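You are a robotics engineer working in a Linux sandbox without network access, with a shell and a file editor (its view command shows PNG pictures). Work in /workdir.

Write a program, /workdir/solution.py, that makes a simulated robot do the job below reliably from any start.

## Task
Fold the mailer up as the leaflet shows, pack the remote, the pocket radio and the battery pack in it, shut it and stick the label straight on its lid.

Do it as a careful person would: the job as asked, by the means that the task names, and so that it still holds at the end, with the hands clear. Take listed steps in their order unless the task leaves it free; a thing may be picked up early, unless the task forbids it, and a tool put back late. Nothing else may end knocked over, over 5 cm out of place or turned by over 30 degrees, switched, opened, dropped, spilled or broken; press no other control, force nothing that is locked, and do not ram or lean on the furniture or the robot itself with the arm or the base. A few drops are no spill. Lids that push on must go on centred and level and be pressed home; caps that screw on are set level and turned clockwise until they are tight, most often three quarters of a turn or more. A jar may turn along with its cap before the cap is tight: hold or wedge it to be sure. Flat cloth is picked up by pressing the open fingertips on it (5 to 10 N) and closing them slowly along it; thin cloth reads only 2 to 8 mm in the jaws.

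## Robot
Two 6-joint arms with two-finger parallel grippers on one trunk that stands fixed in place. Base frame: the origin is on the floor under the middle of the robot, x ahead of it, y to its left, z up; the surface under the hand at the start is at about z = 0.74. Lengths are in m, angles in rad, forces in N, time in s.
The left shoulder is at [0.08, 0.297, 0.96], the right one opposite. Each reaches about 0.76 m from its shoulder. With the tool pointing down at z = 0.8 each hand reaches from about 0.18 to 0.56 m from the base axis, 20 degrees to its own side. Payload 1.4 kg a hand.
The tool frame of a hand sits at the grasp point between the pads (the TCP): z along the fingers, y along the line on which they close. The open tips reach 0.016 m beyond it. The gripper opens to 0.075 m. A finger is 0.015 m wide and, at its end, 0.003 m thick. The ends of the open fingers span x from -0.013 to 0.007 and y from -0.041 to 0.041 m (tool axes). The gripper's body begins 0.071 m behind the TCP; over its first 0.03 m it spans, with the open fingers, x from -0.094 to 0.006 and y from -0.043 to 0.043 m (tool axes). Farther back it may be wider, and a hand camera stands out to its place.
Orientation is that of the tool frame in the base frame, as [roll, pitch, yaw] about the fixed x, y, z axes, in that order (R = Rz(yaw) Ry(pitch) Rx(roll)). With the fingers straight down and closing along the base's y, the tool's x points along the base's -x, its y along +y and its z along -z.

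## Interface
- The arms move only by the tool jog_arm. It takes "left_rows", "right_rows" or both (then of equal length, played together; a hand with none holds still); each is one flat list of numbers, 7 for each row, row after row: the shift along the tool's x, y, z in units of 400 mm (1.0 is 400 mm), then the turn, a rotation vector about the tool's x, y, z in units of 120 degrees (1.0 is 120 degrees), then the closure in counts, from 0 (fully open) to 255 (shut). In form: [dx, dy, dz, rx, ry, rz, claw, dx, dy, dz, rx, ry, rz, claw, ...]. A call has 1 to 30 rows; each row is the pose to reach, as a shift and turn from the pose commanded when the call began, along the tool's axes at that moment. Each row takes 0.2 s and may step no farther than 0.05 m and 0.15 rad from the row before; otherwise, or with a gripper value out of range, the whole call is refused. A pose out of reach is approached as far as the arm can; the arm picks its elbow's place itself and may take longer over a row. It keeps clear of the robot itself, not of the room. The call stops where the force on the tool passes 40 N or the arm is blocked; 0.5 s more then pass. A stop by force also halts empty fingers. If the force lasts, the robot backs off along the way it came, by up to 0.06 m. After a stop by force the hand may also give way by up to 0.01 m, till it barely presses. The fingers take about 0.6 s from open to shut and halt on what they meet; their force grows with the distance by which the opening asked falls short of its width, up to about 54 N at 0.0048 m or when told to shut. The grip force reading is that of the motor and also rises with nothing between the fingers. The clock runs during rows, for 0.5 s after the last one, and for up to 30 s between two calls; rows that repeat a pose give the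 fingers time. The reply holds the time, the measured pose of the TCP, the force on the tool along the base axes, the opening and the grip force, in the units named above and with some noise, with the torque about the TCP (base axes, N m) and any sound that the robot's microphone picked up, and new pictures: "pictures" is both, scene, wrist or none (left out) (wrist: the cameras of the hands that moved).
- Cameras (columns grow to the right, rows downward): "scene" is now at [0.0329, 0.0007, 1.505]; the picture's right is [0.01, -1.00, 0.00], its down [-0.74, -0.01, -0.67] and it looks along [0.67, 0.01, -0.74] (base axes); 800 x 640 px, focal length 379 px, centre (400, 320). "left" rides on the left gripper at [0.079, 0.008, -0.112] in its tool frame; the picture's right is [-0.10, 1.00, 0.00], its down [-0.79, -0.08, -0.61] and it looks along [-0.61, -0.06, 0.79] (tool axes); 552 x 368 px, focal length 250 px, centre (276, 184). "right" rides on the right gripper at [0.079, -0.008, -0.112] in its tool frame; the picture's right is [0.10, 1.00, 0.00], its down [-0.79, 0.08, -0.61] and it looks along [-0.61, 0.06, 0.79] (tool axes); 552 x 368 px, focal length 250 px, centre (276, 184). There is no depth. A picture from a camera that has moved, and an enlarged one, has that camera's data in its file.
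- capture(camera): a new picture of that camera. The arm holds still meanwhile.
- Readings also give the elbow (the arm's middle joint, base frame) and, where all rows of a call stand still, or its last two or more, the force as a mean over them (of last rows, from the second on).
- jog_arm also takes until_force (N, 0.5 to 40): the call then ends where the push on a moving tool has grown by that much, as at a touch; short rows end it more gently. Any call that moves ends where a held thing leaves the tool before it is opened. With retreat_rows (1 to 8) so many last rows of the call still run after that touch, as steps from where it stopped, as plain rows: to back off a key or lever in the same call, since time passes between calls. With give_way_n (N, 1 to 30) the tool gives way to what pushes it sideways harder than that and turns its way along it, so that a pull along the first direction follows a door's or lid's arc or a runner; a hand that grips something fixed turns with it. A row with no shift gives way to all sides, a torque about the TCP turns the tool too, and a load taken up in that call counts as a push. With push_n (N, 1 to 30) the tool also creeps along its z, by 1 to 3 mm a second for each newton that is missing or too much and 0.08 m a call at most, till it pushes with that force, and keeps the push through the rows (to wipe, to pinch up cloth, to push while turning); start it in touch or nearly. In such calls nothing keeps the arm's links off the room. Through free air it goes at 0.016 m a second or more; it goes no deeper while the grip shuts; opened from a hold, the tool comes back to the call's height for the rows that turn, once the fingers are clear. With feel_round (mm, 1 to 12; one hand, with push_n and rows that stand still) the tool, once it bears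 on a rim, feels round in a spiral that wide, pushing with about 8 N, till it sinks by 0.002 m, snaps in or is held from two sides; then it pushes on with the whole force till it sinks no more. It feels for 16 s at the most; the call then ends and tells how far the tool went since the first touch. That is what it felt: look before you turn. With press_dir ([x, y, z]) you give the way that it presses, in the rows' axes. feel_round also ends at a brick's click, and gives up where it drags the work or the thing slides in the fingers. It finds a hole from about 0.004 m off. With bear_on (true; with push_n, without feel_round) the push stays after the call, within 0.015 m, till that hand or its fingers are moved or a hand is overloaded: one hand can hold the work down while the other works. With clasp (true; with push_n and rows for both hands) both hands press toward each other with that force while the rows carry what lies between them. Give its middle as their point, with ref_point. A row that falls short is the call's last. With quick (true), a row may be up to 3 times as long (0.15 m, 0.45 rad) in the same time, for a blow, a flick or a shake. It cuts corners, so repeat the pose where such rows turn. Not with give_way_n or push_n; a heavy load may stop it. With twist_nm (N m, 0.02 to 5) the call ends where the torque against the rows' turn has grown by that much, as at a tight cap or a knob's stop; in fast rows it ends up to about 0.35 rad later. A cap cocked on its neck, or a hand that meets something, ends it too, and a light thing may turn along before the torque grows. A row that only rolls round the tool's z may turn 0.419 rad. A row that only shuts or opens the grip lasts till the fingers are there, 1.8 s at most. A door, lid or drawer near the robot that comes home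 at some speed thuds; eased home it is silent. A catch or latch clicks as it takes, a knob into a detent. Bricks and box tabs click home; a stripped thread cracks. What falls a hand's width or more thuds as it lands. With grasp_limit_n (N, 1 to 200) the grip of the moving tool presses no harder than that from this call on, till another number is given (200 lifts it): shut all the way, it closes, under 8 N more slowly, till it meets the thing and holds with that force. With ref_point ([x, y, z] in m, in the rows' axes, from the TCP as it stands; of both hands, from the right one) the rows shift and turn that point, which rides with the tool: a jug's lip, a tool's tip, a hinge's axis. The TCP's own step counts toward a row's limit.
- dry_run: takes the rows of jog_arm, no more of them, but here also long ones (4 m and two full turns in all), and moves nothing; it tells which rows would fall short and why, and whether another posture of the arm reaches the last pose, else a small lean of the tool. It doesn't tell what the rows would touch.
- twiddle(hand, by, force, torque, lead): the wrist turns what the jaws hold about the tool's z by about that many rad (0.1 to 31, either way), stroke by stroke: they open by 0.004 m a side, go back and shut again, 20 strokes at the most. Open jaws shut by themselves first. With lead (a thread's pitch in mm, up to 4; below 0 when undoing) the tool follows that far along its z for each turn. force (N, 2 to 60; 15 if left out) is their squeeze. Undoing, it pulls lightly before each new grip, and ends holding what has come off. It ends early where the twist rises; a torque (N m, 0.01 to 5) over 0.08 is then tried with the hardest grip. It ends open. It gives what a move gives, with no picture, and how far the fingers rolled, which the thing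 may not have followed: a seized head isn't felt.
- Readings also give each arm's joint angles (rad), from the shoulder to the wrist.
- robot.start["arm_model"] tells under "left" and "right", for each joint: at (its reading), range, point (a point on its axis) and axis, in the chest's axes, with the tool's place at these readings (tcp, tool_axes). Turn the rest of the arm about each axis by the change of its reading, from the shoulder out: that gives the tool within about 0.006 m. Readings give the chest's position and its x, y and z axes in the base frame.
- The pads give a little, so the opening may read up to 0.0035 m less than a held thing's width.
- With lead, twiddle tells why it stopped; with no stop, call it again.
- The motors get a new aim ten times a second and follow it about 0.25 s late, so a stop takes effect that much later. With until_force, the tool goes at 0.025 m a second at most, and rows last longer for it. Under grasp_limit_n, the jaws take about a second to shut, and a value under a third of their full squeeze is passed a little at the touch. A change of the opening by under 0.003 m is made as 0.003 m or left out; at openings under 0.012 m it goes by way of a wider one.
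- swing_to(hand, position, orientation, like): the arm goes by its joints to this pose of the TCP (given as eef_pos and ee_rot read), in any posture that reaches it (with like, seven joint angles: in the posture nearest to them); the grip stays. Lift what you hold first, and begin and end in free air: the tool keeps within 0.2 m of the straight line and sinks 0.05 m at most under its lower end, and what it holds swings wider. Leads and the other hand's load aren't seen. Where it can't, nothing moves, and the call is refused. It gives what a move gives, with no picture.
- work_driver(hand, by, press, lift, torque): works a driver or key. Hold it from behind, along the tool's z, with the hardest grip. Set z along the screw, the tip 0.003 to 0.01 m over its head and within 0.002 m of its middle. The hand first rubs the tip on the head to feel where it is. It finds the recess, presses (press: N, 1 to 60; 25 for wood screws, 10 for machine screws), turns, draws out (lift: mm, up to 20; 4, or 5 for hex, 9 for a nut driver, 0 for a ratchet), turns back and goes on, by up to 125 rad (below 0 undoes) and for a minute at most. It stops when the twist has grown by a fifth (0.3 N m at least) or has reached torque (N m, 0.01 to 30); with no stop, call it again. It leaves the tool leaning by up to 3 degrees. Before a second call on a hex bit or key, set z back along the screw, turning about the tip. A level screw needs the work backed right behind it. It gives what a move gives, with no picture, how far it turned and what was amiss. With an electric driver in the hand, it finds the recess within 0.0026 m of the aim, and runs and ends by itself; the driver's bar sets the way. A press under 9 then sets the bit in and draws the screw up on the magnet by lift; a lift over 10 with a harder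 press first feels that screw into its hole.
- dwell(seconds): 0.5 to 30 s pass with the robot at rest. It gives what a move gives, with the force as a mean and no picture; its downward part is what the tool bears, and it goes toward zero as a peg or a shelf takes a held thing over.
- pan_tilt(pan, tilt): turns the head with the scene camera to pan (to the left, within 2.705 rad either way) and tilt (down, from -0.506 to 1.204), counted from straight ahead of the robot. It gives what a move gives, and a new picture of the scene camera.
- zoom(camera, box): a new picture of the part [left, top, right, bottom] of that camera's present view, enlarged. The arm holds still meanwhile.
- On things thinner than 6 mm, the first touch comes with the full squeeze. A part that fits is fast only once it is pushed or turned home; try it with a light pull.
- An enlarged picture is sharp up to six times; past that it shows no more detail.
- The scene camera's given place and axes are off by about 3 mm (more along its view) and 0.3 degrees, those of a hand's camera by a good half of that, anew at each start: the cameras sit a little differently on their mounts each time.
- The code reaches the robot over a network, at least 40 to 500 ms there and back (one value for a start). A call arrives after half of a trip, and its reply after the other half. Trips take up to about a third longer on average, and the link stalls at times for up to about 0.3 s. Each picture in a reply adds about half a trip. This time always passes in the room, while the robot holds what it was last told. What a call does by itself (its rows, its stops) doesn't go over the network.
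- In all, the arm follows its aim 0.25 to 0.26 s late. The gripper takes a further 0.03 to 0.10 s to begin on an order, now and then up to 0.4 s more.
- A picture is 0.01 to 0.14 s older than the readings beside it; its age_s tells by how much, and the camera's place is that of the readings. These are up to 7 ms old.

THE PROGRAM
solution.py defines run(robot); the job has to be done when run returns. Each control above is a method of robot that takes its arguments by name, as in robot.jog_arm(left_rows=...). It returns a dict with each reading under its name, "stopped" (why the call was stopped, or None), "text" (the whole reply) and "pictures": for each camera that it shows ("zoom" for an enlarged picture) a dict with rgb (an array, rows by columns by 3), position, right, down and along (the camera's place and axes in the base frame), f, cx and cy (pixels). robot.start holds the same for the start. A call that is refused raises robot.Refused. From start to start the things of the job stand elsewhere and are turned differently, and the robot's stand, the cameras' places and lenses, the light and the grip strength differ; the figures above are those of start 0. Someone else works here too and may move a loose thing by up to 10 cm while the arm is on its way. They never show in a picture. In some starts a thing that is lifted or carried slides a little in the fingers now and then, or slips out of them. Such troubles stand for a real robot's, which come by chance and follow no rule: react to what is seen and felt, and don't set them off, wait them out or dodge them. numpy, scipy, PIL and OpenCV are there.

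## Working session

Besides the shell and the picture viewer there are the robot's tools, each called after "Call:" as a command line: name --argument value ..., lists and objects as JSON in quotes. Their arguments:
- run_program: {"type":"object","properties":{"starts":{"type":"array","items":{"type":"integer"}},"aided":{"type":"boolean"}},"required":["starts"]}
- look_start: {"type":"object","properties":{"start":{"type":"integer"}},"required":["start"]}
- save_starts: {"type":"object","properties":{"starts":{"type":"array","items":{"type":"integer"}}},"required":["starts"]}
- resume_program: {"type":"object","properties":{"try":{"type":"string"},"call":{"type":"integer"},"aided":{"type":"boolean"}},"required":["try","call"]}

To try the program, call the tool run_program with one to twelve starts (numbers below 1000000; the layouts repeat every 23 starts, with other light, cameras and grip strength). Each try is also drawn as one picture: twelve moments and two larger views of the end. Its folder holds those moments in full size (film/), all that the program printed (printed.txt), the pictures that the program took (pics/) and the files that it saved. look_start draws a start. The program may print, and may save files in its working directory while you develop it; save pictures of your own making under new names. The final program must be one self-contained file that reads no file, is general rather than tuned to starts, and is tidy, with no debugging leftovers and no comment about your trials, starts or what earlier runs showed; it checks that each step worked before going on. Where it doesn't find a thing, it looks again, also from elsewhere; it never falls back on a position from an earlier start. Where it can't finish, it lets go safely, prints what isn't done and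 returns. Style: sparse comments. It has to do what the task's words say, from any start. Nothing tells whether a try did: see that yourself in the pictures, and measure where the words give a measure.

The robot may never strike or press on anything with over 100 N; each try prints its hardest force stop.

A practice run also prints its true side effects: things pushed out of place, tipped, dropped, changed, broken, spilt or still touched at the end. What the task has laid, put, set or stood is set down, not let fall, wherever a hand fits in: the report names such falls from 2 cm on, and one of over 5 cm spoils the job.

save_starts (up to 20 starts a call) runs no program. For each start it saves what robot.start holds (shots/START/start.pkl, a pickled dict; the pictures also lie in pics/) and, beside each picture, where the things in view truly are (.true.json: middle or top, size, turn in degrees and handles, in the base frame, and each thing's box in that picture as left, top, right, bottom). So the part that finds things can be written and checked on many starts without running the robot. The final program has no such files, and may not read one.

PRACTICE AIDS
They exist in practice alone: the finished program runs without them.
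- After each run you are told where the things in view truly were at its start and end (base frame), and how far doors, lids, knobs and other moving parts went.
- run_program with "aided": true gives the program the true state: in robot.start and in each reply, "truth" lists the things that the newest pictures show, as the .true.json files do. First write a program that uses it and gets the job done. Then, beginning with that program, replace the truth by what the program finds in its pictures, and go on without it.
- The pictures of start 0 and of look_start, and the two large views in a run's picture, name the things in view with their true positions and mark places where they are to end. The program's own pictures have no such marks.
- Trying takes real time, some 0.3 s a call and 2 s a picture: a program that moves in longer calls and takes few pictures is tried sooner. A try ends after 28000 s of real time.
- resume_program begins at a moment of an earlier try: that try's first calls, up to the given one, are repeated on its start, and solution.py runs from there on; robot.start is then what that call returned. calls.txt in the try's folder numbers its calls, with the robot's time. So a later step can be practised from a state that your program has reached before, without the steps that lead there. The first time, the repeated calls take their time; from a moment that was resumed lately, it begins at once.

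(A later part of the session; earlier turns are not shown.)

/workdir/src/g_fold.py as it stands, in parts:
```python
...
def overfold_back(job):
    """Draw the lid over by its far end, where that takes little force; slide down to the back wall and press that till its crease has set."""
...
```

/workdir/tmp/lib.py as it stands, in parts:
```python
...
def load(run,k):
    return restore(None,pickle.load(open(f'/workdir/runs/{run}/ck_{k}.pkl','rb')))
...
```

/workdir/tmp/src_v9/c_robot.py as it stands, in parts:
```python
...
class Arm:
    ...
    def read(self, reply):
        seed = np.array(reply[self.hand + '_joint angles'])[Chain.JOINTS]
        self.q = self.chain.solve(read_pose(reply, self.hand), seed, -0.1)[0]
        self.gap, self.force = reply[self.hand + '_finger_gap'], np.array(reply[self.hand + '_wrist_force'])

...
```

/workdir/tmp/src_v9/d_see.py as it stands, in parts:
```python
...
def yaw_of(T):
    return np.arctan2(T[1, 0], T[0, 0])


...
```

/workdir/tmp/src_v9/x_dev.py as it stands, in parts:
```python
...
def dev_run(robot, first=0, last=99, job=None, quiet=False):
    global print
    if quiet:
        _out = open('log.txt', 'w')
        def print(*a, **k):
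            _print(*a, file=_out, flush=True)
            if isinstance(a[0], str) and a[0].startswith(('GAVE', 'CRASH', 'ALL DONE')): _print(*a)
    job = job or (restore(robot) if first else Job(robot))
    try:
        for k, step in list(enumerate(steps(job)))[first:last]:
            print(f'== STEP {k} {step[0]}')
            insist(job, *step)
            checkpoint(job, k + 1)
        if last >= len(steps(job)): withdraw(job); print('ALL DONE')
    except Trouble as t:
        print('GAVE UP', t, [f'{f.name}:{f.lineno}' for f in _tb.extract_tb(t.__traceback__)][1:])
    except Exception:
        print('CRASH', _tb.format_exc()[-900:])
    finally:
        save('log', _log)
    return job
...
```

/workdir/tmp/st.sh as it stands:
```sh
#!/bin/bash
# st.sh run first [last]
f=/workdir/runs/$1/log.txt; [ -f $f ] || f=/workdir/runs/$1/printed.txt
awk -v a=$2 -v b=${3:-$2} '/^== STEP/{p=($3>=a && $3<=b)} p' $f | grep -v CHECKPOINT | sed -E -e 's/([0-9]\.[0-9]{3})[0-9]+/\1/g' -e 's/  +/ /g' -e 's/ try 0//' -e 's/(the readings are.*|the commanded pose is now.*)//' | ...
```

```bash
cd /workdir && for s in 69 72 75 77 78 82 85 87 90 91; do echo "## $s"; W=170 tmp/st.sh 063_start$s 26 | grep -E "lead 45|tuck [0-9]|home|LOOK|short|sprang" | sed -e 's/aim \[[^]]*\]//' -e 's/trim //' | awk 'NR<=12 || /LOOK|short|home/' | cut -c1-120; done
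```

```text
## 69
420 LOOK67 share 0.94 at [387 48 -92] moved [-3 -1 -1] err [6 7 -0] | 
426 lead 45 64 [-4 0 -1] l [-0 -62 148]  F [2 3 2] (381 41 -92) flap=65 lid=43
429 tuck 48 78 [-0 0 2] l [-2 -68 126]  F [3 2 2] (381 41 -92) flap=72 lid=50
430 tuck 50 92 [0 -0 3] l [-4 -61 118]  F [3 -2 3] (381 41 -92) flap=88
431 tuck 52 104 [-2 0 1] l [-4 -52 112]  F [2 -3 3] (381 41 -92) flap=104
432 tuck 54 113 [-9 0 -5] l [-4 -41 109]  F [-1 -3 5] (381 41 -92) flap=122
433 tuck 56 114 [-15 1 -10] l [-4 -44 105]  F [-1 -5 4] (381 41 -92) 
434 tuck 62 113 [-15 1 -11] l [-4 -54 88]  F [0 -2 4] (381 41 -92) flap=114 lid=62
435 tuck 68 112 [-14 1 -10] l [-6 -59 72]  F [-1 -3 5] (381 41 -92) flap=109 lid=73 wingR=89
436 tuck 73 108 [-15 1 -13] l [-7 -58 68]  F [-5 -6 7] (381 41 -92) 
441 home l [-30 -48 64]  F [-5 -4 13] (379 43 -92) flap=88 lid=92
445 LOOK68 share 0.95 at [385 49 -92] moved [-1 1 -0] err [5 7 -0] lid:90/nan flap:90/nan | 
## 72
415 LOOK67 share 0.95 at [396 53 -89] moved [-1 0 -0] err [-4 -1 0] | 
421 lead 45 64 [-4 -0 0] l [1 -61 149]  F [1 3 3] (400 54 -89) flap=63 lid=43
424 tuck 48 78 [-0 -0 4] l [-2 -67 127]  F [2 -0 2] (400 54 -89) flap=71 lid=51
425 tuck 50 92 [1 0 5] l [-2 -61 119]  F [1 -2 5] (400 54 -89) flap=88
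426 tuck 52 104 [-4 -0 0] l [-2 -48 116]  F [0 -6 4] (400 54 -89) flap=109
427 tuck 54 113 [-12 -0 -8] l [-2 -40 112]  F [-0 -6 3] (400 54 -89) flap=125
428 tuck 56 114 [-16 -0 -11] l [-3 -46 103]  F [1 -1 3] (400 54 -89) flap=122 lid=56
429 tuck 62 113 [-16 -0 -11] l [-3 -53 87]  F [1 -2 2] (400 54 -89) flap=116 lid=64
430 tuck 68 112 [-16 -0 -10] l [-3 -57 74]  F [-0 -2 3] (400 54 -89) flap=113 lid=70
431 tuck 73 108 [-16 -0 -12] l [-3 -58 66]  F [-0 -3 6] (400 54 -89) lid=74
436 home l [-33 -45 66]  F [-3 -4 13] (401 53 -89) flap=88 lid=92
440 LOOK68 share 0.96 at [397 52 -89] moved [2 -1 -0] err [-5 -1 0] lid:90/nan flap:90/nan | 
## 75
444 LOOK67 share 0.94 at [396 42 -88] moved [-1 -0 -0] err [6 -1 -0] | 
450 lead 45 64 [-4 -0 -0] l [0 -61 148]  F [1 3 2] (390 43 -88) flap=65 lid=42
453 tuck 48 78 [-3 -0 1] l [-2 -64 129]  F [1 0 3] (390 43 -88) flap=74 lid=48
454 tuck 50 92 [-4 -0 1] l [-2 -59 120]  F [4 2 1] (390 43 -88) flap=89
455 tuck 52 104 [-8 -0 -4] l [-2 -49 115]  F [1 -2 3] (390 43 -88) flap=105
456 tuck 54 113 [-14 -0 -9] l [-2 -43 110]  F [-0 -5 3] (390 43 -88) flap=118
457 tuck 56 114 [-17 -1 -12] l [-3 -47 102]  F [-5 -4 2] (390 43 -88) lid=53
458 tuck 62 113 [-16 -0 -11] l [-7 -56 84]  F [0 -3 1] (390 43 -88) flap=112 lid=64
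459 tuck 68 112 [-15 -0 -10] l [-7 -57 73]  F [0 -2 2] (390 43 -88) lid=69
460 tuck 73 108 [-15 -0 -11] l [-7 -59 65]  F [-1 -3 4] (390 43 -88) flap=108 lid=74
465 home l [-36 -52 62]  F [-3 -4 13] (391 42 -88) 
469 LOOK68 share 0.95 at [397 41 -88] moved [2 -1 0] err [5 -1 -0] lid:90/nan flap:90/nan | 
## 77
444 LOOK66 share 0.94 at [401 50 -90] moved [-0 -0 -0] err [-1 2 -0] | 
450 lead 45 64 [-6 0 -1] l [-1 -63 147]  F [1 4 2] (402 48 -90) flap=63 lid=45
453 tuck 48 78 [-3 0 1] l [-2 -67 129]  F [0 1 -1] (402 48 -90) flap=71 lid=51
454 tuck 50 92 [-3 0 2] l [-4 -60 119]  F [1 -0 3] (402 48 -90) flap=89
455 tuck 52 104 [-6 0 -1] l [-4 -52 113]  F [2 -4 4] (402 48 -90) flap=107
456 tuck 54 113 [-11 0 -7] l [-4 -44 110]  F [-0 -5 3] (402 48 -90) flap=123
457 tuck 56 114 [-15 0 -12] l [-4 -47 104]  F [1 -2 2] (402 48 -90) lid=56
458 tuck 62 113 [-16 0 -12] l [-5 -55 86]  F [0 -2 4] (402 48 -90) flap=117 lid=66
459 tuck 68 112 [-15 0 -11] l [-6 -58 73]  F [0 -1 3] (402 48 -90) lid=73
460 tuck 73 108 [-18 0 -14] l [-6 -57 68]  F [3 -4 1] (402 48 -90) 
465 home l [-33 -45 67]  F [-4 -4 13] (406 45 -90) 
469 LOOK67 share 0.96 at [406 47 -90] moved [4 -4 0] err [-0 3 -0] lid:90/nan flap:90/nan | 
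## 78
521 LOOK76 share 0.95 at [390 51 -91] moved [-0 -0 -0] err [7 -3 0] | 
527 lead 45 64 [-3 0 3] l [-1 -61 147]  F [2 4 3] (383 54 -91) flap=66 lid=42
530 tuck 48 78 [-1 0 5] l [-2 -65 129]  F [1 -0 3] (383 54 -91) flap=73 lid=49
531 tuck 50 92 [-1 0 4] l [-2 -60 120]  F [2 -1 2] (383 54 -91) flap=89
532 tuck 52 104 [-5 0 -0] l [-3 -49 115]  F [1 -3 4] (383 54 -91) flap=108
533 tuck 54 113 [-13 0 -6] l [-6 -41 110]  F [0 -3 4] (383 54 -91) flap=123
534 tuck 56 114 [-18 0 -10] l [-7 -44 104]  F [-0 -3 3] (383 54 -91) 
535 tuck 62 113 [-17 0 -8] l [-10 -55 84]  F [-1 -2 2] (383 54 -91) flap=116 lid=65
536 tuck 68 112 [-16 0 -8] l [-10 -57 74]  F [-1 -2 1] (383 54 -91) lid=70 wingR=89
537 tuck 73 108 [-17 0 -9] l [-10 -59 65]  F [0 -2 2] (383 54 -91) flap=112 lid=74
542 home l [-35 -46 64]  F [-3 -5 15] (384 53 -91) flap=88 lid=92
546 LOOK77 share 0.95 at [391 51 -91] moved [0 -0 -0] err [7 -2 0] lid:84/nan flap:90/nan | 
shut the lid: 2 degrees short
568 home l [-46 -67 41]  F [0 1 1] (405 53 -92) 
572 LOOK78 share 0.92 at [414 49 -92] moved [24 -1 -2] err [7 -3 1] lid:56/nan flap:27/nan | 
shut the lid: 30 degrees short
593 home l [-35 -46 64]  F [-2 -3 13] (413 48 -93) 
597 LOOK79 share 0.96 at [420 46 -93] moved [6 -3 -0] err [7 -2 0] lid:90/nan flap:90/nan | 
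## 82
421 LOOK64 share 0.94 at [397 50 -90] moved [-2 -1 -2] err [-1 -1 0] | 
427 lead 45 64 [-4 -0 -0] l [0 -62 147]  F [1 2 2] (398 51 -90) flap=65 lid=44 wingR=88
430 tuck 48 78 [-1 -0 3] l [-2 -67 127]  F [2 1 2] (398 51 -90) flap=72 lid=51
431 tuck 50 92 [-1 -0 4] l [-3 -60 118]  F [2 -3 2] (398 51 -90) flap=89
432 tuck 52 104 [-5 -0 -1] l [-3 -49 115]  F [0 -4 4] (398 51 -90) flap=110
433 tuck 54 113 [-14 -0 -8] l [-3 -40 111]  F [-1 -3 6] (398 51 -90) flap=126
434 tuck 56 114 [-19 -0 -12] l [-5 -45 104]  F [-0 -0 4] (398 51 -90) flap=121
435 tuck 62 113 [-19 -0 -11] l [-8 -54 85]  F [-0 -2 1] (398 51 -90) flap=116 lid=63
436 tuck 68 112 [-18 -0 -11] l [-8 -57 73]  F [-0 -1 3] (398 51 -90) lid=69
437 tuck 73 108 [-20 -0 -14] l [-8 -57 68]  F [1 0 -0] (398 51 -90) flap=113 lid=72
442 home l [-30 -47 66]  F [-4 -3 13] (397 51 -90) flap=88 lid=92
446 LOOK65 share 0.96 at [397 50 -90] moved [-0 0 0] err [-0 -1 0] lid:90/nan flap:90/nan | 
## 85
472 LOOK70 share 0.94 at [395 73 -90] moved [-1 -2 -0] err [-2 -4 -1] | 
478 lead 45 64 [-6 -0 0] l [0 -60 149]  F [2 2 3] (397 77 -89) flap=66 lid=42
481 tuck 48 78 [-3 -0 3] l [-1 -66 128]  F [5 2 2] (397 77 -89) flap=72 lid=50
482 tuck 50 92 [-3 -0 3] l [-1 -60 119]  F [3 -1 3] (397 77 -89) flap=88
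483 tuck 52 104 [-7 -0 -3] l [-1 -49 117]  F [1 -4 3] (397 77 -89) flap=106
484 tuck 54 113 [-14 -0 -9] l [-3 -42 110]  F [1 -3 1] (397 77 -89) flap=121
485 tuck 56 114 [-19 -0 -13] l [-5 -45 103]  F [-0 -2 1] (397 77 -89) 
486 tuck 62 113 [-18 -0 -11] l [-9 -56 84]  F [0 -1 5] (397 77 -89) flap=113 lid=64
487 tuck 68 112 [-17 -0 -10] l [-8 -58 72]  F [-0 -2 3] (397 77 -89) lid=70
488 tuck 73 108 [-18 -0 -11] l [-8 -58 66]  F [-2 -4 5] (397 77 -89) lid=73
493 home l [-34 -44 65]  F [-4 -5 14] (395 78 -89) flap=88 lid=92
497 LOOK71 share 0.96 at [394 74 -90] moved [-1 1 0] err [-2 -3 -1] lid:90/nan flap:90/nan | 
## 87
463 LOOK70 share 0.94 at [381 43 -77] moved [-0 0 0] err [0 5 -0] | 
469 lead 45 64 [-4 -1 0] l [-2 -62 147]  F [5 4 2] (381 38 -77) lid=44
472 tuck 48 78 [-2 -0 3] l [-4 -66 127]  F [6 1 3] (381 38 -77) flap=69 lid=51
473 tuck 50 92 [-2 -0 3] l [-4 -59 118]  F [3 -3 4] (381 38 -77) flap=88
474 tuck 52 104 [-7 -2 -1] l [-4 -47 114]  F [1 -5 4] (381 38 -77) flap=110
475 tuck 54 113 [-13 -3 -6] l [-4 -42 110]  F [3 -5 3] (381 38 -77) flap=122
476 tuck 56 114 [-16 -4 -9] l [-4 -46 102]  F [0 -4 3] (381 38 -77) lid=56
477 tuck 62 113 [-16 -4 -10] l [-4 -53 88]  F [1 -2 0] (381 38 -77) flap=115 lid=63
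478 tuck 68 112 [-15 -4 -9] l [-4 -57 73]  F [1 -3 -0] (381 38 -77) flap=112 lid=71
479 tuck 73 108 [-14 -3 -8] l [-5 -61 62]  F [1 -4 2] (381 38 -77) flap=108 lid=82
484 home l [-38 -46 63]  F [-2 -3 11] (382 38 -77) 
488 LOOK71 share 0.95 at [382 43 -77] moved [0 -0 -0] err [-0 5 -0] lid:82/nan flap:90/nan | 
shut the lid: 4 degrees short
509 home l [-52 -61 42]  F [-0 0 1] (402 45 -78) 
513 LOOK72 share 0.96 at [407 49 -78] moved [25 6 -1] err [-0 5 -0] lid:90/nan flap:90/nan | 
## 90
454 LOOK71 share 0.94 at [390 51 -91] moved [-1 -0 -0] err [1 0 -0] | 
460 lead 45 64 [-4 0 -0] l [-1 -63 147]  F [2 6 2] (389 51 -91) flap=64 lid=43
463 tuck 48 78 [-1 0 3] l [-3 -67 127]  F [1 1 3] (389 51 -91) flap=72 lid=50
464 tuck 50 92 [-1 0 3] l [-4 -60 118]  F [2 -1 3] (389 51 -91) flap=90
465 tuck 52 104 [-4 0 -0] l [-4 -51 114]  F [-0 -2 5] (389 51 -91) flap=106
466 tuck 54 113 [-10 0 -5] l [-5 -44 108]  F [-1 -3 3] (389 51 -91) flap=121
467 tuck 56 114 [-15 0 -10] l [-4 -45 104]  F [1 -3 2] (389 51 -91) lid=54
468 tuck 62 113 [-16 0 -11] l [-5 -53 87]  F [-0 -2 3] (389 51 -91) flap=115 lid=63
469 tuck 68 112 [-15 0 -10] l [-6 -57 72]  F [-1 -2 2] (389 51 -91) flap=112 lid=71 wingR=89
470 tuck 73 108 [-17 0 -13] l [-6 -57 67]  F [-3 -4 4] (389 51 -91) lid=74
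475 home l [-31 -46 65]  F [-3 -3 10] (393 48 -91) flap=88 lid=92
479 LOOK72 share 0.96 at [394 48 -91] moved [4 -3 -0] err [1 -0 -0] lid:90/nan flap:90/nan | 
## 91
420 LOOK61 share 0.94 at [392 58 -88] moved [-0 -1 -1] err [3 0 -0] | 
426 lead 45 64 [-2 -0 -1] l [-0 -63 147]  F [1 3 4] (389 58 -88) lid=45
429 tuck 48 78 [3 0 3] l [-2 -68 126]  F [-3 -5 2] (389 58 -88) flap=66 lid=52
430 tuck 50 92 [5 0 5] l [-3 -62 117]  F [2 -3 2] (389 58 -88) flap=83
431 tuck 52 104 [1 0 3] l [-4 -50 112]  F [-0 -4 2] (389 58 -88) flap=106
432 tuck 54 113 [-7 -0 -3] l [-4 -40 110]  F [1 -4 2] (389 58 -88) flap=124
433 tuck 56 114 [-14 -0 -9] l [-4 -43 106]  F [-0 -3 1] (389 58 -88) 
434 tuck 62 113 [-15 -0 -10] l [-4 -53 88]  F [4 1 -2] (389 58 -88) flap=115 lid=64
435 tuck 68 112 [-15 -0 -10] l [-6 -56 75]  F [0 -1 1] (389 58 -88) flap=112 lid=70
436 tuck 73 108 [-16 -0 -13] l [-5 -58 67]  F [-4 -3 0] (389 58 -88) lid=77
441 home l [-31 -50 64]  F [-3 -3 12] (389 58 -88) flap=88 lid=92
445 LOOK62 share 0.95 at [392 58 -88] moved [-0 -0 -0] err [3 0 -0] lid:83/nan flap:90/nan | 
shut the lid: 3 degrees short
467 home l [-48 -70 41]  F [-1 -0 1] (408 58 -89) 
472 LOOK63 share 0.96 at [416 58 -90] moved [23 -1 -1] err [4 1 0] lid:90/nan flap:90/nan | 
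```

```bash
cd /workdir && sed -n 1,42p src/h_shut.py; grep -n "def lean_back" -A42 src/g_fold.py; grep -n "def steer" -A22 src/c_robot.py; grep -n "^def choose" -A48 src/f_plan.py
```

```text
# ---------------------------------------------------------------- the lid
def twist(job, arm, panel, point, directions, most):
    """Take a panel by its faces and turn it about its crease, as far as the wrist allows."""
    bot, holder = job.bot, other(job, arm)
    first, lid = job.angles.get(panel, 0), job.angles.get('lid', 0)

    def state(angle):
        return {panel: angle, 'lid': np.interp(angle, (first, first + 40), (lid, 0))}

    def held(angle, direction, flip, back=0):
        return by_faces(job, panel, state(angle), point, direction, flip, back)
    arc, beside = np.linspace(first, 0.88 * most - 10, 7), holder.balls(holder.q, holder.gap)
    option, _ = choose(job, arm, lambda *o: [held(first, *o, 0.045)] + [held(a, *o) for a in arc], (directions, (1, -1)),
                       [{panel: a} for a in (first, *arc)], 0.003, beside, 'a fold of the lid', [panel])
    last = arc[-1]
    while last < most:
        q = arm.joints_for(held(last + 2, *option), margin=-0.3)[0]
        balls = arm.balls(q, 0)
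        if arm.slack(q) < 0.06 or min(gap_to_balls(balls, beside).min(), gap_to_blocks(balls, blocks(job, skip=[panel])).min()) < 0.002:
            break
        last += 2
    go(job, arm, held(first, *option, 0.045), claw_for(0.05))
    bot.move({arm: held(first, *option)})
    bot.grip({arm: SHUT}, grasp_limit_n=200)
    say(job, arm, f'{panel} held {arm.gap}')
    bot.move({arm: [held(a, *option) for a in np.linspace(first, last, 10)[1:]]}, speed=0.12)
    say(job, arm, f'{panel} {last}')
    bot.wait(4)
    job.angles.update(state(0.57 * last))
    bot.move({arm: [held(a, *option) for a in np.linspace(last, 0.58 * last, 5)[1:]]})
    bot.grip({arm: claw_for(0.025)})
    bot.move({arm: held(0.58 * last, *option, 0.05)})


def pinch_wing(job, arm):
    """With one finger behind the lid, the hand pushes its wing over and squeezes it, so that it stays turned in."""
    bot, holder = job.bot, other(job, arm)
    wing = 'wing' + side_of(job, arm)[1]

    def pinch(angle, tilt, roll, out=0, gap=None):
302:def lean_back(job, arm, panel, angle, force):
303-    """Push the lid away from the robot, out of the hands' way; `panel` is the one whose crease gives."""
304-    holder, first = other(job, arm), job.angles.get(panel, 0) + 7
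305-
306-    def tip(a, azimuth, tilt, roll):
307-        return inward(job, arm, job.on('lid', 70, 225, 6, **{panel: a}), azimuth, tilt, roll)
308-    arc = np.linspace(first, angle, 4)
309-    option, _ = choose(job, arm, lambda *o: [tip(a, *o) for a in arc], ((115, 100, 130), (55, 45, 65), (90, 0, -90, 45)),
310-                       [{panel: a - 3} for a in arc], 0, holder.balls(holder.q, 0), 'the lid')
311-    go(job, arm, tip(first, *option), SHUT)
312-    job.bot.move({arm: [arm.pressing(tip(a, *option), -force * job.normal('lid', **{panel: a})) for a in arc[1:]]}, speed=0.1, rest=int(3 * force))
313-    say(job, arm, 'leant')
314-    job.bot.move({arm: [tip(a, *option) for a in arc[-2::-1]]})
315-    job.look(**{panel: 0.45 * angle + 0.55 * (first - 7)})
316-
317-
318-def stand_up(job, arm, panel, angle, rests_at, seconds):
319-    """Push the lid forward from behind; `panel` is the one whose crease gives."""
320-    holder, first = other(job, arm), job.angles[panel] - 10
321-
322-    def tip(a, azimuth, tilt, roll, x=75):
323-        return inward(job, arm, job.on('lid', x, 214, -3, **{panel: a}), azimuth, tilt, roll)
324-    option, _ = choose(job, arm, lambda *o: [tip(first, *o, 170), tip(first, *o), tip(angle, *o)], ((180, 195, 165), (50, 40, 60), (90, 45, 0)),
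325-                       [{}, {}, {panel: angle + 4}], 0, holder.balls(holder.q, 0), 'the lid')
326-    go(job, arm, tip(first, *option, 170), SHUT)
327-    job.bot.move({arm: [tip(a, *option) for a in np.linspace(first, angle, 4)]}, speed=0.1, rest=5 * seconds)
328-    say(job, arm, 'upright')
329-    job.bot.move({arm: [tip(first, *option), tip(first, *option, 170)]}, speed=0.1)
330-    job.look(**{panel: rests_at})
331-
332-
333-def side_pose(job, arm, tip, tilt, gap, y, lean):
334-    """The hand leans toward the robot, clear of the lid; `tip` is the inner fingertip."""
335-    T = inward(job, arm, (tip[0], y, tip[2]), 180, tilt, 90)
336-    T = hinge(apply(T, [0, 0, TIP]), job.way(1, 0, 0), rad(lean)) @ T
337-    return by_finger(job, T, gap, (-side_of(job, arm)[0], 0, 0))
338-
339-
340-def on_side(job, outer, rolled, r):
341-    """A point on the outer face of the side, r beyond the top of the outer wall."""
342-    return job.on('innerR' if r > 0 else 'outerR', 168 + r, 0, -3, outerR=outer, topR=min(rolled, 90), innerR=max(rolled - 90, 0))
343-
344-
361:    def steer(self, goals, gain=0.8, others=None, **options):
362-        """Move hands to their (pose, force); what the fingertips then lack is added to their next aims. The gain may be a matrix."""
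363-        self.move({**{a: a.trimmed(T, force) for a, (T, force) in goals.items()}, **(others or {})}, **options)
364-        for arm, (T, _) in goals.items():
365-            arm.trim = np.clip(arm.trim + np.dot(gain, apply(T, [0, 0, TIP]) - arm.tip), -0.025, 0.025)
366-
367-    def settle(self, goals, within=0.001, tries=3):
368-        """Trim the aim until the hands are at their goals."""
369-        for _ in range(tries):
370-            ways = {}
371-            for arm, goal in goals.items():
372-                e = apply(goal, [0, 0, TIP]) - arm.tip
373-                if np.linalg.norm(e) > within:
374-                    ways[arm] = shifted(arm.aim, 0.7 * e * min(1, 0.01 / np.linalg.norm(e)))
375-            if not ways:
376-                return
377-            self.move(ways)
12:def choose(job, arm, stroke, ranges, states=None, gap=0.0, avoid=None, name='', skip=(), least=-0.03):
13-    """The arguments of `stroke`, out of all in `ranges`, whose poses are in reach and have most room.
14-
15-    The first value of each range is the one liked best, but less so after mishaps. `states` gives the panels' angles at each pose."""
16-    index = np.array(list(np.ndindex(*map(len, ranges))))
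17-    options = [[r[i] for r, i in zip(ranges, row)] for row in index]
18-    q, miss = arm.joints_for(np.array([stroke(*o) for o in options]))
19-    slack = arm.slack(q).min(1)
20-    ok = np.flatnonzero((miss.max(1) < 0.001) & (slack > 0.03))
21-    if not len(ok):
22-        raise Trouble(f'the {arm.hand} arm cannot reach {name}')
23-    balls = arm.balls(q[ok], gap)
24-    room = np.min([(gap_to_blocks(balls[:, k], blocks(job, state, skip)) - ROOM).min(1)
25-                   for k, state in enumerate(states or [None] * q.shape[1])], 0)
26-    if avoid is not None:
27-        room = np.minimum(room, [gap_to_balls(b, avoid).min() - 0.012 for b in balls])
28-    score = np.minimum(room, 0) * 3 + np.minimum(room, 0.012) + 0.02 * np.minimum(slack[ok], 0.3) - 0.0007 * index[ok].sum(1)
29-    best = np.argmax(score + 0.005 * np.clip(job.mishaps - 1, 0, 3) * np.random.default_rng(job.mishaps).random(len(ok)))
30-    explain(job, name, arm, options[ok[best]], room[best], slack[ok[best]], balls[best], states, skip, avoid)
31-    if room[best] < least:
32-        raise Trouble(f'the {arm.hand} hand has no room at {name}')
33-    return options[ok[best]], balls[best]
34-
35-
36-def go(job, arm, T, claw=None, **options):
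37-    """Take a hand to a pose by a way that is clear of everything."""
38-    goal = arm.posture(T)
39-    claw = arm.claw if claw is None else claw
40-    near, beside = blocks(job), other(job, arm)
41-    beside = beside.balls(beside.q, beside.gap)
42-    gaps = [gap_for(arm.claw), gap_for(claw)]
43-
44-    def clearance(balls):
45-        return np.minimum(gap_to_blocks(balls, near), gap_to_balls(balls, beside))
46-    ends = np.array([arm.aim_q, goal])
47-    at_ends = [arm.balls(q, g) for q, g in zip(ends, gaps)]
48-    at_ends = [(b[:, :3], clearance(b)) for b in at_ends]
49-
50-    def judge(vias):
51-        route = np.concatenate([np.broadcast_to(ends[0], (len(vias), 1, 6)), vias, np.broadcast_to(goal, (len(vias), 1, 6))], 1)
52-        Q = np.concatenate([np.linspace(route[:, k], route[:, k + 1], n, axis=1)[:, 1:] for k, n in enumerate((8, 17, 8))], 1)
53-        lack = 0
54-        for part, gap in [(slice(0, 16), gaps[0]), (slice(7, None), gaps[1])] if gaps[0] != gaps[1] else [(slice(None), gaps[0])]:
55-            balls = arm.balls(Q[:, part], gap)
56-            P = balls[..., :3]
57-            wanted = np.minimum(0.022, np.minimum(*[c - 0.002 + 0.15 * np.linalg.norm(P - p, axis=-1) for p, c in at_ends]))
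58-            stride = np.linalg.norm(np.gradient(P, axis=1), axis=-1)
59-            lack = np.maximum(lack, (wanted + np.maximum(stride / 2 - 0.012, 0) - clearance(balls)).max((1, 2)))
60-        return lack, abs(np.diff(route, axis=1)).max(2).sum(1)
```

```bash
cd /workdir && W=150 tmp/st.sh 063_start78 26 | sed -n '/546 LOOK/,$p' | grep -v " r \[" | cut -c1-130; grep -n "    def look" -A62 src/e_survey.py; grep -n "out of the" -B14 -A3 src/c_robot.py; grep -n "def work_place" -A32 src/*.py; grep -n "^def station" -A8 src/*.py
```

```text
546 LOOK77 share 0.95 at [391 51 -91] moved [0 -0 -0] err [7 -2 0] lid:84/nan flap:90/nan | 
shut the lid: 2 degrees short
 choose the tuck flap l [-8.0, 20.0, 0.0] room -2 slack 0.52 front:-2@3/fin6 flap:1@3/fin9
549 lead 84 90 trim [-17 0 -9] l [-4 -48 50] aim [0 -43 58] F [-1 -3 1] (405 53 -92) 
550 lead 84 84 trim [-19 0 -10] l [-5 -70 40] aim [-0 -68 44] F [2 3 -2] (405 53 -92) 
551 lead 85 77 trim [-17 0 -7] l [-4 -79 36] aim [-1 -79 39] F [-0 -1 -2] (405 53 -92) 
552 lead 85 70 trim [-13 0 -4] l [-4 -86 37] aim [-1 -86 39] F [-2 -1 -1] (405 53 -92) 
553 lead 86 64 trim [-9 0 -1] l [-3 -89 37] aim [-1 -89 40] F [2 1 -4] (405 53 -92) 
556 tuck 86 78 trim [-15 0 -4] l [-5 -69 42] aim [-1 -67 47] F [-0 -1 1] (405 53 -92) 
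557 tuck 86 92 trim [-24 0 -15] l [-3 -56 48] aim [1 -54 52] F [-0 0 4] (405 53 -92) 
558 tuck 86 104 trim [-25 1 -24] l [-2 -49 45] aim [4 -46 51] F [1 -0 3] (405 53 -92) 
559 tuck 86 113 trim [-25 1 -25] l [-2 -47 37] aim [6 -35 52] F [-4 -6 4] (405 53 -92) 
560 tuck 86 114 trim [-25 1 -25] l [-1 -47 37] aim [6 -34 52] F [-4 -6 3] (405 53 -92) 
561 tuck 86 113 trim [-25 1 -25] l [-1 -47 36] aim [6 -35 51] F [-1 -5 2] (405 53 -92) 
562 tuck 86 112 trim [-25 1 -25] l [-1 -47 36] aim [6 -37 50] F [0 -3 1] (405 53 -92) 
563 tuck 86 108 trim [-25 1 -25] l [-1 -49 36] aim [4 -42 46] F [2 3 -2] (405 53 -92) 
565 over l [-26 -23 121] aim [-25 -22 124] F [-3 -5 -1] (405 53 -92) 
568 home l [-46 -67 41] aim [-42 -65 45] F [0 1 1] (405 53 -92) 
572 LOOK78 share 0.92 at [414 49 -92] moved [24 -1 -2] err [7 -3 1] lid:56/nan flap:27/nan | 
shut the lid: 30 degrees short
 choose the tuck flap l [0.0, 30.0, 0.0] room 13 slack 0.38
574 lead 56 27 trim [4 -0 6] l [-4 -85 137] aim [-2 -82 141] F [0 1 1] (407 52 -93) 
575 lead 56 36 trim [4 -0 7] l [-4 -82 135] aim [-2 -79 139] F [-1 -0 0] (407 52 -93) 
576 lead 57 45 trim [3 -0 7] l [-4 -80 129] aim [-2 -78 133] F [0 2 1] (407 52 -93) 
577 lead 57 55 trim [1 -0 7] l [-7 -79 121] aim [-3 -78 125] F [2 2 2] (407 52 -93) 
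578 lead 58 64 trim [-1 0 8] l [-8 -78 113] aim [-5 -76 118] F [1 3 -0] (407 52 -93) 
581 tuck 58 78 trim [-8 0 6] l [-10 -66 108] aim [-8 -66 112] F [0 2 0] (407 52 -93) 
582 tuck 58 92 trim [-17 1 -2] l [-12 -56 109] aim [-10 -55 112] F [-1 2 3] (407 52 -93) 
583 tuck 58 104 trim [-25 1 -10] l [-11 -51 105] aim [-9 -50 110] F [-0 0 1] (407 52 -93) 
584 tuck 58 113 trim [-25 1 -20] l [-11 -48 105] aim [-8 -47 109] F [-0 1 3] (407 52 -93) 
585 tuck 58 114 trim [-25 1 -22] l [-11 -48 95] aim [-8 -46 100] F [-0 0 3] (407 52 -93) 
586 tuck 62 113 trim [-25 2 -25] l [-12 -49 87] aim [-7 -48 92] F [1 -1 -2] (407 52 -93) 
587 tuck 68 112 trim [-25 2 -25] l [-9 -51 75] aim [-5 -50 80] F [-1 1 2] (407 52 -93) 
588 tuck 73 108 trim [-25 2 -25] l [-9 -54 65] aim [-4 -53 68] F [-3 -0 5] (407 52 -93) 
590 over l [-26 -26 120] aim [-25 -23 124] F [-2 -7 1] (407 52 -93) 
593 home l [-35 -46 64] aim [-45 -71 38] F [-2 -3 13] (413 48 -93) 
597 LOOK79 share 0.96 at [420 46 -93] moved [6 -3 -0] err [7 -2 0] lid:90/nan flap:90/nan | 
186:    def look(self, failed=None, **expected):
187-        """Fit the mailer anew. The folds named have just been worked on and should be near the angles given, or else near those in `failed`."""
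188-        bot, outcomes = self.bot, [expected, {**expected, **failed}] if failed else [expected]
189-        beliefs = [self.belief(angles) for angles in outcomes]
190-        self.angles.update(outcomes[-1])
191-        for attempt, (margin, reach, turns) in enumerate(((0.1, 0.03, 1), (0.15, 0.06, 5), (0.45, 0.13, 12))):
192-            if attempt:
193-                self.free_view()
194-            view = bot.overview(np.vstack([corners(self.B, {**self.angles, **angles}) for angles in outcomes]), margin)
195-            tracker, wider = Tracker(view, robot_mask(view, bot.arms, 4), self.at(0, 0, 40)), np.r_[2, 2, 2, [1.4] * len(FOLDS)] ** attempt
196-            fits = [tracker.fit(prior, spread * wider, reach, 0.05 * np.arange(-turns, turns + 1)) for prior, spread in beliefs]
197-            _, x, doubt, share = max(fits, key=lambda fit: fit[0])
198-            doubt = dict(zip(['x', 'y', 'yaw'] + FOLDS, doubt))
199-            clear = max(doubt['x'], doubt['y']) < 0.0015 and all(doubt[n] < rad(4) for n in expected if n[:3] not in ('top', 'inn', 'fla') and (n, expected[n]) != ('lid', 90))
200-            audit(self, view, *beliefs[0], x, expected, share, clear, attempt)
201-            if share > (0.72, 0.65, 0.55)[attempt] and (clear or attempt):
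202-                self.B, self.angles = flat_pose(*x[:3]), dict(zip(FOLDS, np.degrees(x[3:])))
203-                return
204-        raise Trouble('the mailer is not seen as it should be')
134-    def joints_for(self, T, seed=EASY, margin=0.02):
135-        off = self.error[6:12]
136-        q, miss = self.chain.solve(inv(self.stand(self.error)) @ T, seed + off, margin, off)
137-        return q - off, miss
138-
139-    def posture(self, T):
140-        """Joint angles for one pose, sought from several sides."""
141-        seeds = np.array([EASY, self.aim_q] + [EASY + vec(a, 0.4, 0, -0.8, 0, b) for a in (-0.7, 0.7) for b in (-1.4, 1.4)])
142-        q, miss = self.joints_for(np.array([T] * len(seeds)), seeds)
143-        best = np.maximum(miss, 0.001).argmin()
144-        return self.checked(q[best], miss[best])
145-
146-    def checked(self, q, miss):
147-        if miss > 0.008:
148:            raise Trouble(f'a pose is out of the {self.hand} arm\'s reach')
149-        return q
150-
151-    def jacobian(self, q, point):
src/f_slide.py:19:def work_place(job):
src/f_slide.py-20-    """Where the blank is folded: as far left as the feeder asks, and short of the leaflet."""
src/f_slide.py-21-    def clear(y):
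src/f_slide.py-22-        return all(outline_gap(station(job, y, margin), [job.things['feeder']]).min() > room for margin, room in ((0.145, 0.045), (0.1, 0.03)))
src/f_slide.py-23-    B = station(job, next(filter(clear, np.linspace(0, 0.2, 21)), 0.2), 0.145)
src/f_slide.py-24-    nearer = np.clip(0.03 - leaflet_gap(job, B), 0, min(0.008, B[0, 3] - job.low[0] - 0.145))
src/f_slide.py-25-    return shifted(B, vec(-nearer, 0, 0))
src/f_slide.py-26-
src/f_slide.py-27-
src/f_slide.py-28-def slide_route(job, goal):
src/f_slide.py-29-    """Poses of the blank from here to the goal that keep clear of what must stay in place."""
src/f_slide.py-30-    obstacles = FIXED[1:] + [job.things[n] for n in ('feeder', 'leaflet', 'wall')]
src/f_slide.py-31-    turn = wrap(yaw_of(goal) - yaw_of(job.B))
src/f_slide.py-32-    n = int(max(abs(turn) / rad(8), apart(job.B, goal)[0] / 0.03)) + 2
src/f_slide.py-33-    straight, yaws = np.linspace(job.B[:2, 3], goal[:2, 3], n + 1), yaw_of(job.B) + np.linspace(0, turn, n + 1)
src/f_slide.py-34-
src/f_slide.py-35-    def poses(x):
src/f_slide.py-36-        return [flat_pose(*p, yaw) for p, yaw in zip(straight + np.pad(x.reshape(-1, 2), ((1, 1), (0, 0))), yaws)]
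src/f_slide.py-37-
src/f_slide.py-38-    def misfit(x):
src/f_slide.py-39-        lack = [np.linalg.norm(np.maximum(0.025 - outline_gap(B, obstacles), 0)) for B in poses(x)[1:-1]]
src/f_slide.py-40-        return np.r_[lack, 0.5 * np.diff(np.pad(x.reshape(-1, 2), ((1, 1), (0, 0))), axis=0).ravel()]
src/f_slide.py-41-    return poses(least_squares(misfit, np.zeros(2 * n - 2), max_nfev=15).x)
src/f_slide.py-42-
src/f_slide.py-43-
src/f_slide.py-44-def pointing(arm, tip):
src/f_slide.py-45-    """A pose that points down at the tip, leaning as the arm's reach asks."""
src/f_slide.py-46-    azimuth, reach = azimuth_from(arm, tip), np.linalg.norm((tip - arm.chain.point[0])[:2])
src/f_slide.py-47-    tilt = max(0.0, 250 * (reach - 0.43))
src/f_slide.py-48-    return tool_at(tip, heading(azimuth, tilt), heading(azimuth, tilt - 90))
src/f_slide.py-49-
src/f_slide.py-50-
src/f_slide.py-51-def inner_points(angles):
src/f_slide.py:4:def station(job, y, margin=0.1):
src/f_slide.py-5-    """The mailer's pose square before the robot, its middle at least `margin` from the table's edge."""
src/f_slide.py-6-    return flat_pose(max(0.39, job.low[0] + margin), y, -np.pi / 2)
src/f_slide.py-7-
src/f_slide.py-8-
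src/f_slide.py-9-def outline_gap(B, obstacles, points=FLAT[0][::4]):
src/f_slide.py-10-    """For points on the blank's outline, the gap to the nearest obstacle."""
src/f_slide.py-11-    P = apply(B, points) + 0.004 * UP
src/f_slide.py-12-    return gap_to_blocks(np.c_[P, np.zeros(len(P))], obstacles)
```

```bash
cd /workdir && cat tmp/d4.py | head -30; cat tmp/lib.py | head -40; W=170 tmp/st.sh 063_start70 1 4 | grep -E "places|LOOK|blank" | tail -12; ls runs/063_start70 runs/063_start74 | head -80 | tr '\n' ' '
```

```text
exec(open('tmp/lib.py').read())
for run in ('062_start62','062_start67','062_start47','062_start63','062_start66'):
    job=load(run,3)
    print(run, job.B[:2,3], job.low, outline_gap(job.B,[job.things['leaflet']]).min(), outline_gap(job.stations['work'],[job.things['leaflet']]).min(), job.things['leaflet'][0][:2,3])
import glob,pickle,sys,time
exec(''.join(open(f).read() for f in sorted(glob.glob('/workdir/src/[a-w]_*.py'))))
np.set_printoptions(precision=4,suppress=True,linewidth=170)
def mk(cls,d):
    o=cls.__new__(cls); o.__dict__.update(d); return o
def sheet(ims,cols,size,name='/workdir/tmp/v.png'):
    S=[cv2.resize(np.ascontiguousarray(i),size,interpolation=cv2.INTER_AREA) for i in ims]; S=[s if s.ndim==3 else np.dstack([s]*3) for s in S]; S+=[0*S[0]]*(-len(S)%cols)
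    cv2.imwrite(name,np.vstack([np.hstack(S[i:i+cols]) for i in range(0,len(S),cols)])[...,::-1])
exec(open('/workdir/src/x_dev.py').read())
def load(run,k):
    return restore(None,pickle.load(open(f'/workdir/runs/{run}/ck_{k}.pkl','rb')))
def logof(run):
    return {e['n']:e for e in pickle.load(open(f'/workdir/runs/{run}/log.pkl','rb'))}
def bname(i):
    return 'arm%d' % i if i < 10 else 'body%d' % (i - 10) if i < 10 + len(BODY_BALLS) else 'fin%d' % ((i - 10 - len(BODY_BALLS)) % len(FINGER_BALLS))
def pairs(A,B,n=4):
    d=np.linalg.norm(A[:,None,:3]-B[None,:,:3],axis=2)-A[:,None,3]-B[None,:,3]
    return ' '.join('%s-%s:%.0f'%(bname(i),bname(j),d[i,j]*1e3) for i,j in zip(*np.unravel_index(np.argsort(d,axis=None)[:n],d.shape)))
places [0.39 0.13] [0.39 0.13] [0.39 0.23] [0.39 0.13]
57 LOOK12 share 0.87 at [389 127 -94] moved [-2 -3 -1] err [-3 -1 0] | 
63 LOOK13 share 0.89 at [391 129 -91] moved [1 -1 -0] err [-3 -1 0] | 
79 LOOK14 share 0.86 at [403 131 -92] moved [4 2 -2] err [-3 -1 -0] front:22/22 | front=22
91 LOOK15 share 0.90 at [403 130 -93] moved [0 -1 -0] err [-3 -1 0] back:43/43 | wingL=14 back=43 lid=1
100 LOOK16 share 0.86 at [404 131 -93] moved [1 0 -1] err [-3 -1 -0] front:49/50 | front=50
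109 LOOK17 share 0.86 at [407 132 -95] moved [3 2 -2] err [-3 -1 0] front:79/79 | front=79 fearL=-1 fearR=-1
runs/063_start70: calls.txt ck_1.pkl ck_2.pkl ck_3.pkl ck_4.pkl ck_5.pkl film film.png log.pkl log.txt pics printed.txt sheet0.jpg sheet1.jpg solution.py v100.pkl v100.png v109.pkl v109.png v118.pkl v118.png v119.pkl v119.png v120.pkl v120.png v121.pkl v121.png v122.pkl v122.png v18.pkl v18.png v28.pkl v28.png v29.pkl v29.png v34.pkl v34.png v40.pkl v40.png v41.pkl v41.png v45.pkl v45.png v5.pkl v5.png v51.pkl v51.png v57.pkl v57.png v6.pkl v6.png v63.pkl v63.png v7.pkl v7.png v79.pkl v79.png v8.pkl v8.png v91.pkl v91.png  runs/063_start74: calls.txt ck_1.pkl ck_10.pkl ck_11.pkl ck_12.pkl ck_13.pkl ck_14.pkl ck_15.pkl ck_16.pkl ck_17.pkl ck_18.pkl ck_19.pkl ck_2.pkl ck_20.pkl ck_21.pkl ck_22.pkl 
```

```bash
cd /workdir && cat > tmp/d5.py <<'E'
exec(open('tmp/lib.py').read())
import traceback
class Stop(Exception): pass
class Stub:
    class Refused(Exception): pass
    def __getattr__(s,n):
        def f(**k): raise Stop(n)
        return f
for run in sys.argv[1:]:
    job=load(run,5); job.bot.robot=Stub()
    print(run, job.B[:2,3], np.degrees(yaw_of(job.B)), job.stations['near'][:2,3], job.low)
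    try: overfold_back(job)
    except Exception as e: print(repr(e), [f'{f.name}:{f.lineno}' for f in traceback.extract_tb(e.__traceback__)])
E
python3 tmp/d5.py 063_start70 062_start62 062_start47; sed -n 60,125p src/f_plan.py; grep -n "^def carry" -A28 src/*.py; grep -n "^def by_faces" -A12 src/*.py;  grep -n "^def touching" -A8 src/*.py; grep -n "^def inward" -A8 src/*.py; grep -n "'flap'" src/b_model.py; grep -n "    def on(" -A22 src/e_survey.py; grep -n "    def tool(" -A8 src/e_survey.py
```

```text
063_start70 [0.4067 0.1324] -94.78385862866831 [0.39 0.13] [ 0.228 -0.577]
  choose the lid l [16.0, 58.0, -30.0, 0.0] room -6 slack 0.09 wingL:-6@2/fin9 flap:-1@4/fin11
  choose a place to hold the mailer r [205.0, 10.0, 180.0, 20.0, 0.0] room -8 slack 1.10 wingR:-8@7/body1 feeder:-2@0/body12
Trouble("a pose is out of the left arm's reach") ['<module>:12', 'overfold_back:1670', 'hold_down:1452', 'go_both:1324', 'room:1323', 'posture:368', 'checked:372']
062_start62 [0.3972 0.1273] -95.46983348299354 [0.39 0.13] [ 0.228 -0.619]
  choose the lid l [24.0, 58.0, -30.0, 12.0] room -9 slack 0.21 wingL:-9@3/fin12 flap:-4@4/fin8 lid:-3@4/fin6
  choose a place to hold the mailer r [205.0, 10.0, 180.0, 35.0, 0.0] room 19 slack 1.00
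Trouble("a pose is out of the left arm's reach") ['<module>:12', 'overfold_back:1670', 'hold_down:1452', 'go_both:1324', 'room:1323', 'posture:368', 'checked:372']
062_start47 [0.4021 0.1341] -97.53060045260722 [0.39 0.13] [ 0.234 -0.577]
  choose the lid l [24.0, 58.0, -90.0, 12.0] room -9 slack 0.27 flap:-9@12/body12 wingL:-9@3/fin12 lid:-8@12/body12
  choose a place to hold the mailer r [205.0, -10.0, 150.0, 42.0, 0.0] room -0 slack 0.61 feeder:-0@0/body10
Stop('jog_arm') ['<module>:12', 'overfold_back:1670', 'hold_down:1452', 'go_both:1328', 'go:1300', 'glide:569', 'play:512', '_logged:41', 'call:449', 'f:7']
        return lack, abs(np.diff(route, axis=1)).max(2).sum(1)
    raised = [arm.joints_for(np.array([shifted(arm.true(q), h * UP) for q in ends]), ends, 0.1)[0] for h in (0.03, 0.06, 0.1, 0.16)]
    vias = np.array([np.linspace(*ends, 6)[[1, 4]]] + raised + [[a[0], b[1]] for a in raised for b in raised])
    dice = np.random.default_rng(0)
    for spread in (0.3, 0.2, 0.3, 0.12, 0.2, 0.08, 0.05, 0):
        lack, length = judge(vias)
        order = np.argsort(lack + 0.002 * length)
        if lack[order[0]] < 0.002 or not spread:
            break
        best = vias[order[:4]]
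        vias = np.concatenate([best, np.repeat(best, 20, 0) + dice.normal(0, spread, (80, 2, 6)) * [0.6, 0.6, 0.8, 1, 1, 1]])
        vias = np.clip(vias, arm.chain.range[:, 0] + 0.05, arm.chain.range[:, 1] - 0.05)
    if lack[order[0]] > 0.003:
        print('  go', arm.hand, 'lack %.0f' % (lack[order[0]] * 1e3), 'ends', [round(c.min() * 1e3) for _, c in at_ends])
    if lack[order[0]] > 0.02:
        raise Trouble(f'the {arm.hand} hand found no clear way')
    a, b = vias[order[0]]
    arm.trim = np.zeros(3)
    reply = job.bot.glide({arm: [(a, arm.claw), ((a + b) / 2, claw), (b, claw), (goal, claw)]}, **options)
    if arm.adrift or not near_to(arm.now, T, 0.02, 3.5):
        job.bot.swing(arm, goal)
        reply = None
    if apart(arm.now, T)[0] > 0.025:
        raise Trouble(f'the {arm.hand} hand did not arrive')
    return reply


def go_laden(job, arm, T, load, **options):
    """The same with a thing in the fingers, given as balls in the tool frame."""
    arm.load = load
    try:
        return go(job, arm, T, **options)
    finally:
        arm.load = load[:0]


def go_both(job, goals):
    """Take the hands to their (pose, claw), the one first whose goal is free."""
    def room(arm):
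        T, claw = goals[arm]
        beside = other(job, arm)
        return gap_to_balls(arm.balls(arm.posture(T), gap_for(claw)), beside.balls(beside.q, beside.gap)).min()
    order = sorted(goals, key=room, reverse=True)
    if room(order[0]) < 0.01:
        go(job, other(job, order[0]), rest_pose(other(job, order[0])))
    for arm in order:
        go(job, arm, *goals[arm])
src/g_fold.py:78:def carry(job, arm, goal):
src/g_fold.py-79-    """A hand takes the box to a new place and presses it down there."""
src/g_fold.py-80-    for _ in range(3):
src/g_fold.py-81-        if near_to(job.B, goal, 0.015, 3.5):
src/g_fold.py-82-            return
src/g_fold.py-83-        hold_with(job, arm)
src/g_fold.py-84-        job.free_view()
src/g_fold.py-85-        step = goal @ inv(job.B)
src/g_fold.py-86-        way = [shifted(T, 0.008 * UP) for T in (arm.held, step @ arm.held)]
src/g_fold.py-87-        arm.held, job.B = step @ arm.held, goal
src/g_fold.py-88-        job.bot.move({arm: way + [arm.held]}, speed=0.1)
src/g_fold.py-89-        if arm.gap < 0.0005:
src/g_fold.py-90-            raise Trouble('the mailer slipped out of the fingers')
src/g_fold.py-91-        job.bot.move({arm: arm.pressing(arm.held, -14 * UP)}, speed=0.1)
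src/g_fold.py-92-        say(job, arm, 'carried')
src/g_fold.py-93-        job.look()
src/g_fold.py-94-
src/g_fold.py-95-
src/g_fold.py-96-# ---------------------------------------------------------------- folding
src/g_fold.py-97-def front_edge(angle):
src/g_fold.py-98-    return vec(-64 - 65.3 * cos(angle), 65.3 * sin(angle))
src/g_fold.py-99-
src/g_fold.py-100-
src/g_fold.py-101-def by_corner(job, T, gap, point, lean):
src/g_fold.py-102-    """Lean a pose sideways, and shift it so that its nearer finger stands on the point with its lower corner."""
src/g_fold.py-103-    R = rot(job.way(0, rad(lean), 0)) @ T[:3, :3]
src/g_fold.py-104-    return pose(R, job.at(*point) + 0.0062 * abs(R[2, 0]) * UP - R @ vec(0, -np.sign(R[:, 1] @ job.way(0, 1, 0)) * gap / 2, TIP))
src/g_fold.py-105-
src/g_fold.py-106-
src/g_fold.py:481:def by_faces(job, panel, state, point, direction, flip, back=0):
src/g_fold.py-482-    """The pose that holds a panel at `point`, the fingers lying in its plane along `direction` (degrees, flat blank)."""
src/g_fold.py-483-    along = vec(cos(direction), sin(direction), 0)
src/g_fold.py-484-    T = tool_at(vec(*point, 1.5) / 1000 - back * along, along, flip * np.cross(UP, along))
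src/g_fold.py-485-    return panel_frames(job.B, {**job.angles, **state})[panel] @ T
src/g_fold.py-486-
src/g_fold.py-487-
src/c_robot.py:41:def touching(T, normal):
src/c_robot.py-42-    """Back a pose off a face, so that a corner of the shut fingertips is on it rather than their middle."""
src/c_robot.py-43-    return shifted(T, -normal * (abs(normal @ T[:3, :2]) @ vec(0.0065, 0.0025)))
src/c_robot.py-44-
src/c_robot.py-45-
src/c_robot.py-46-def hand_hulls(gap):
src/c_robot.py-47-    """Convex pieces of the gripper, in the tool frame."""
src/c_robot.py-48-    def slabs(*cuts):
src/c_robot.py-49-        return np.array([(x, y, z) for z, xs, ys in cuts for x in xs for y in ys]) / 1000
src/g_fold.py:9:def inward(job, arm, tip, azimuth, tilt, roll=0.0):
src/g_fold.py-10-    """A pose written for the right hand; the left hand gets its mirror image."""
src/g_fold.py-11-    if arm is job.left:
src/g_fold.py-12-        return job.tool((-tip[0], tip[1], tip[2]), 180 - azimuth, tilt, -roll)
src/g_fold.py-13-    return job.tool(tip, azimuth, tilt, roll)
src/g_fold.py-14-
src/g_fold.py-15-
src/g_fold.py-16-def by_finger(job, T, gap, toward):
src/g_fold.py-17-    """Shift a pose so that the open finger on the given side is where the shut tips were."""
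22:        'flap': ('lid', (0, 253.3), (1, 0), mirrored([(87.5, 253.3)] + round_))}
37:    def on(self, panel, x, y, z, **angles):
38-        """Where a point of the flat blank is now, or at the given angles; in mm in the mailer's frame."""
39-        return apply(panel_frames(np.eye(4), {**self.angles, **angles})[panel], vec(x, y, z) / 1000) * 1000
40-
41-    def normal(self, panel, **angles):
42-        return panel_frames(self.B, {**self.angles, **angles})[panel][:3, 2]
43-
44-    def half_width(self, s):
45-        return 105 if self.angles.get('outer' + 'LR'[s > 0], 0) > 30 else 238
46-
47-    def tool(self, tip, azimuth, tilt, roll=0.0):
48-        """Tool pose in the mailer's frame; at roll 0 the camera trails under the hand, at 90 it is on its left."""
49-        T = tool_at(vec(*tip) / 1000, heading(azimuth, tilt), heading(azimuth, tilt - 90))
50-        return self.B @ T @ pose(rot([0, 0, rad(roll)]))
51-
52-    def tip_of(self, arm):
53-        return apply(inv(self.B), arm.tip) * 1000
54-
55-    def park(self, *arms):
56-        self.bot.travel({a: rest_pose(a) for a in arms or self.bot.arms})
57-
58-    def survey(self):
59-        """Find the blank, and level the head camera on it."""
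47:    def tool(self, tip, azimuth, tilt, roll=0.0):
48-        """Tool pose in the mailer's frame; at roll 0 the camera trails under the hand, at 90 it is on its left."""
49-        T = tool_at(vec(*tip) / 1000, heading(azimuth, tilt), heading(azimuth, tilt - 90))
50-        return self.B @ T @ pose(rot([0, 0, rad(roll)]))
51-
52-    def tip_of(self, arm):
53-        return apply(inv(self.B), arm.tip) * 1000
54-
55-    def park(self, *arms):
```

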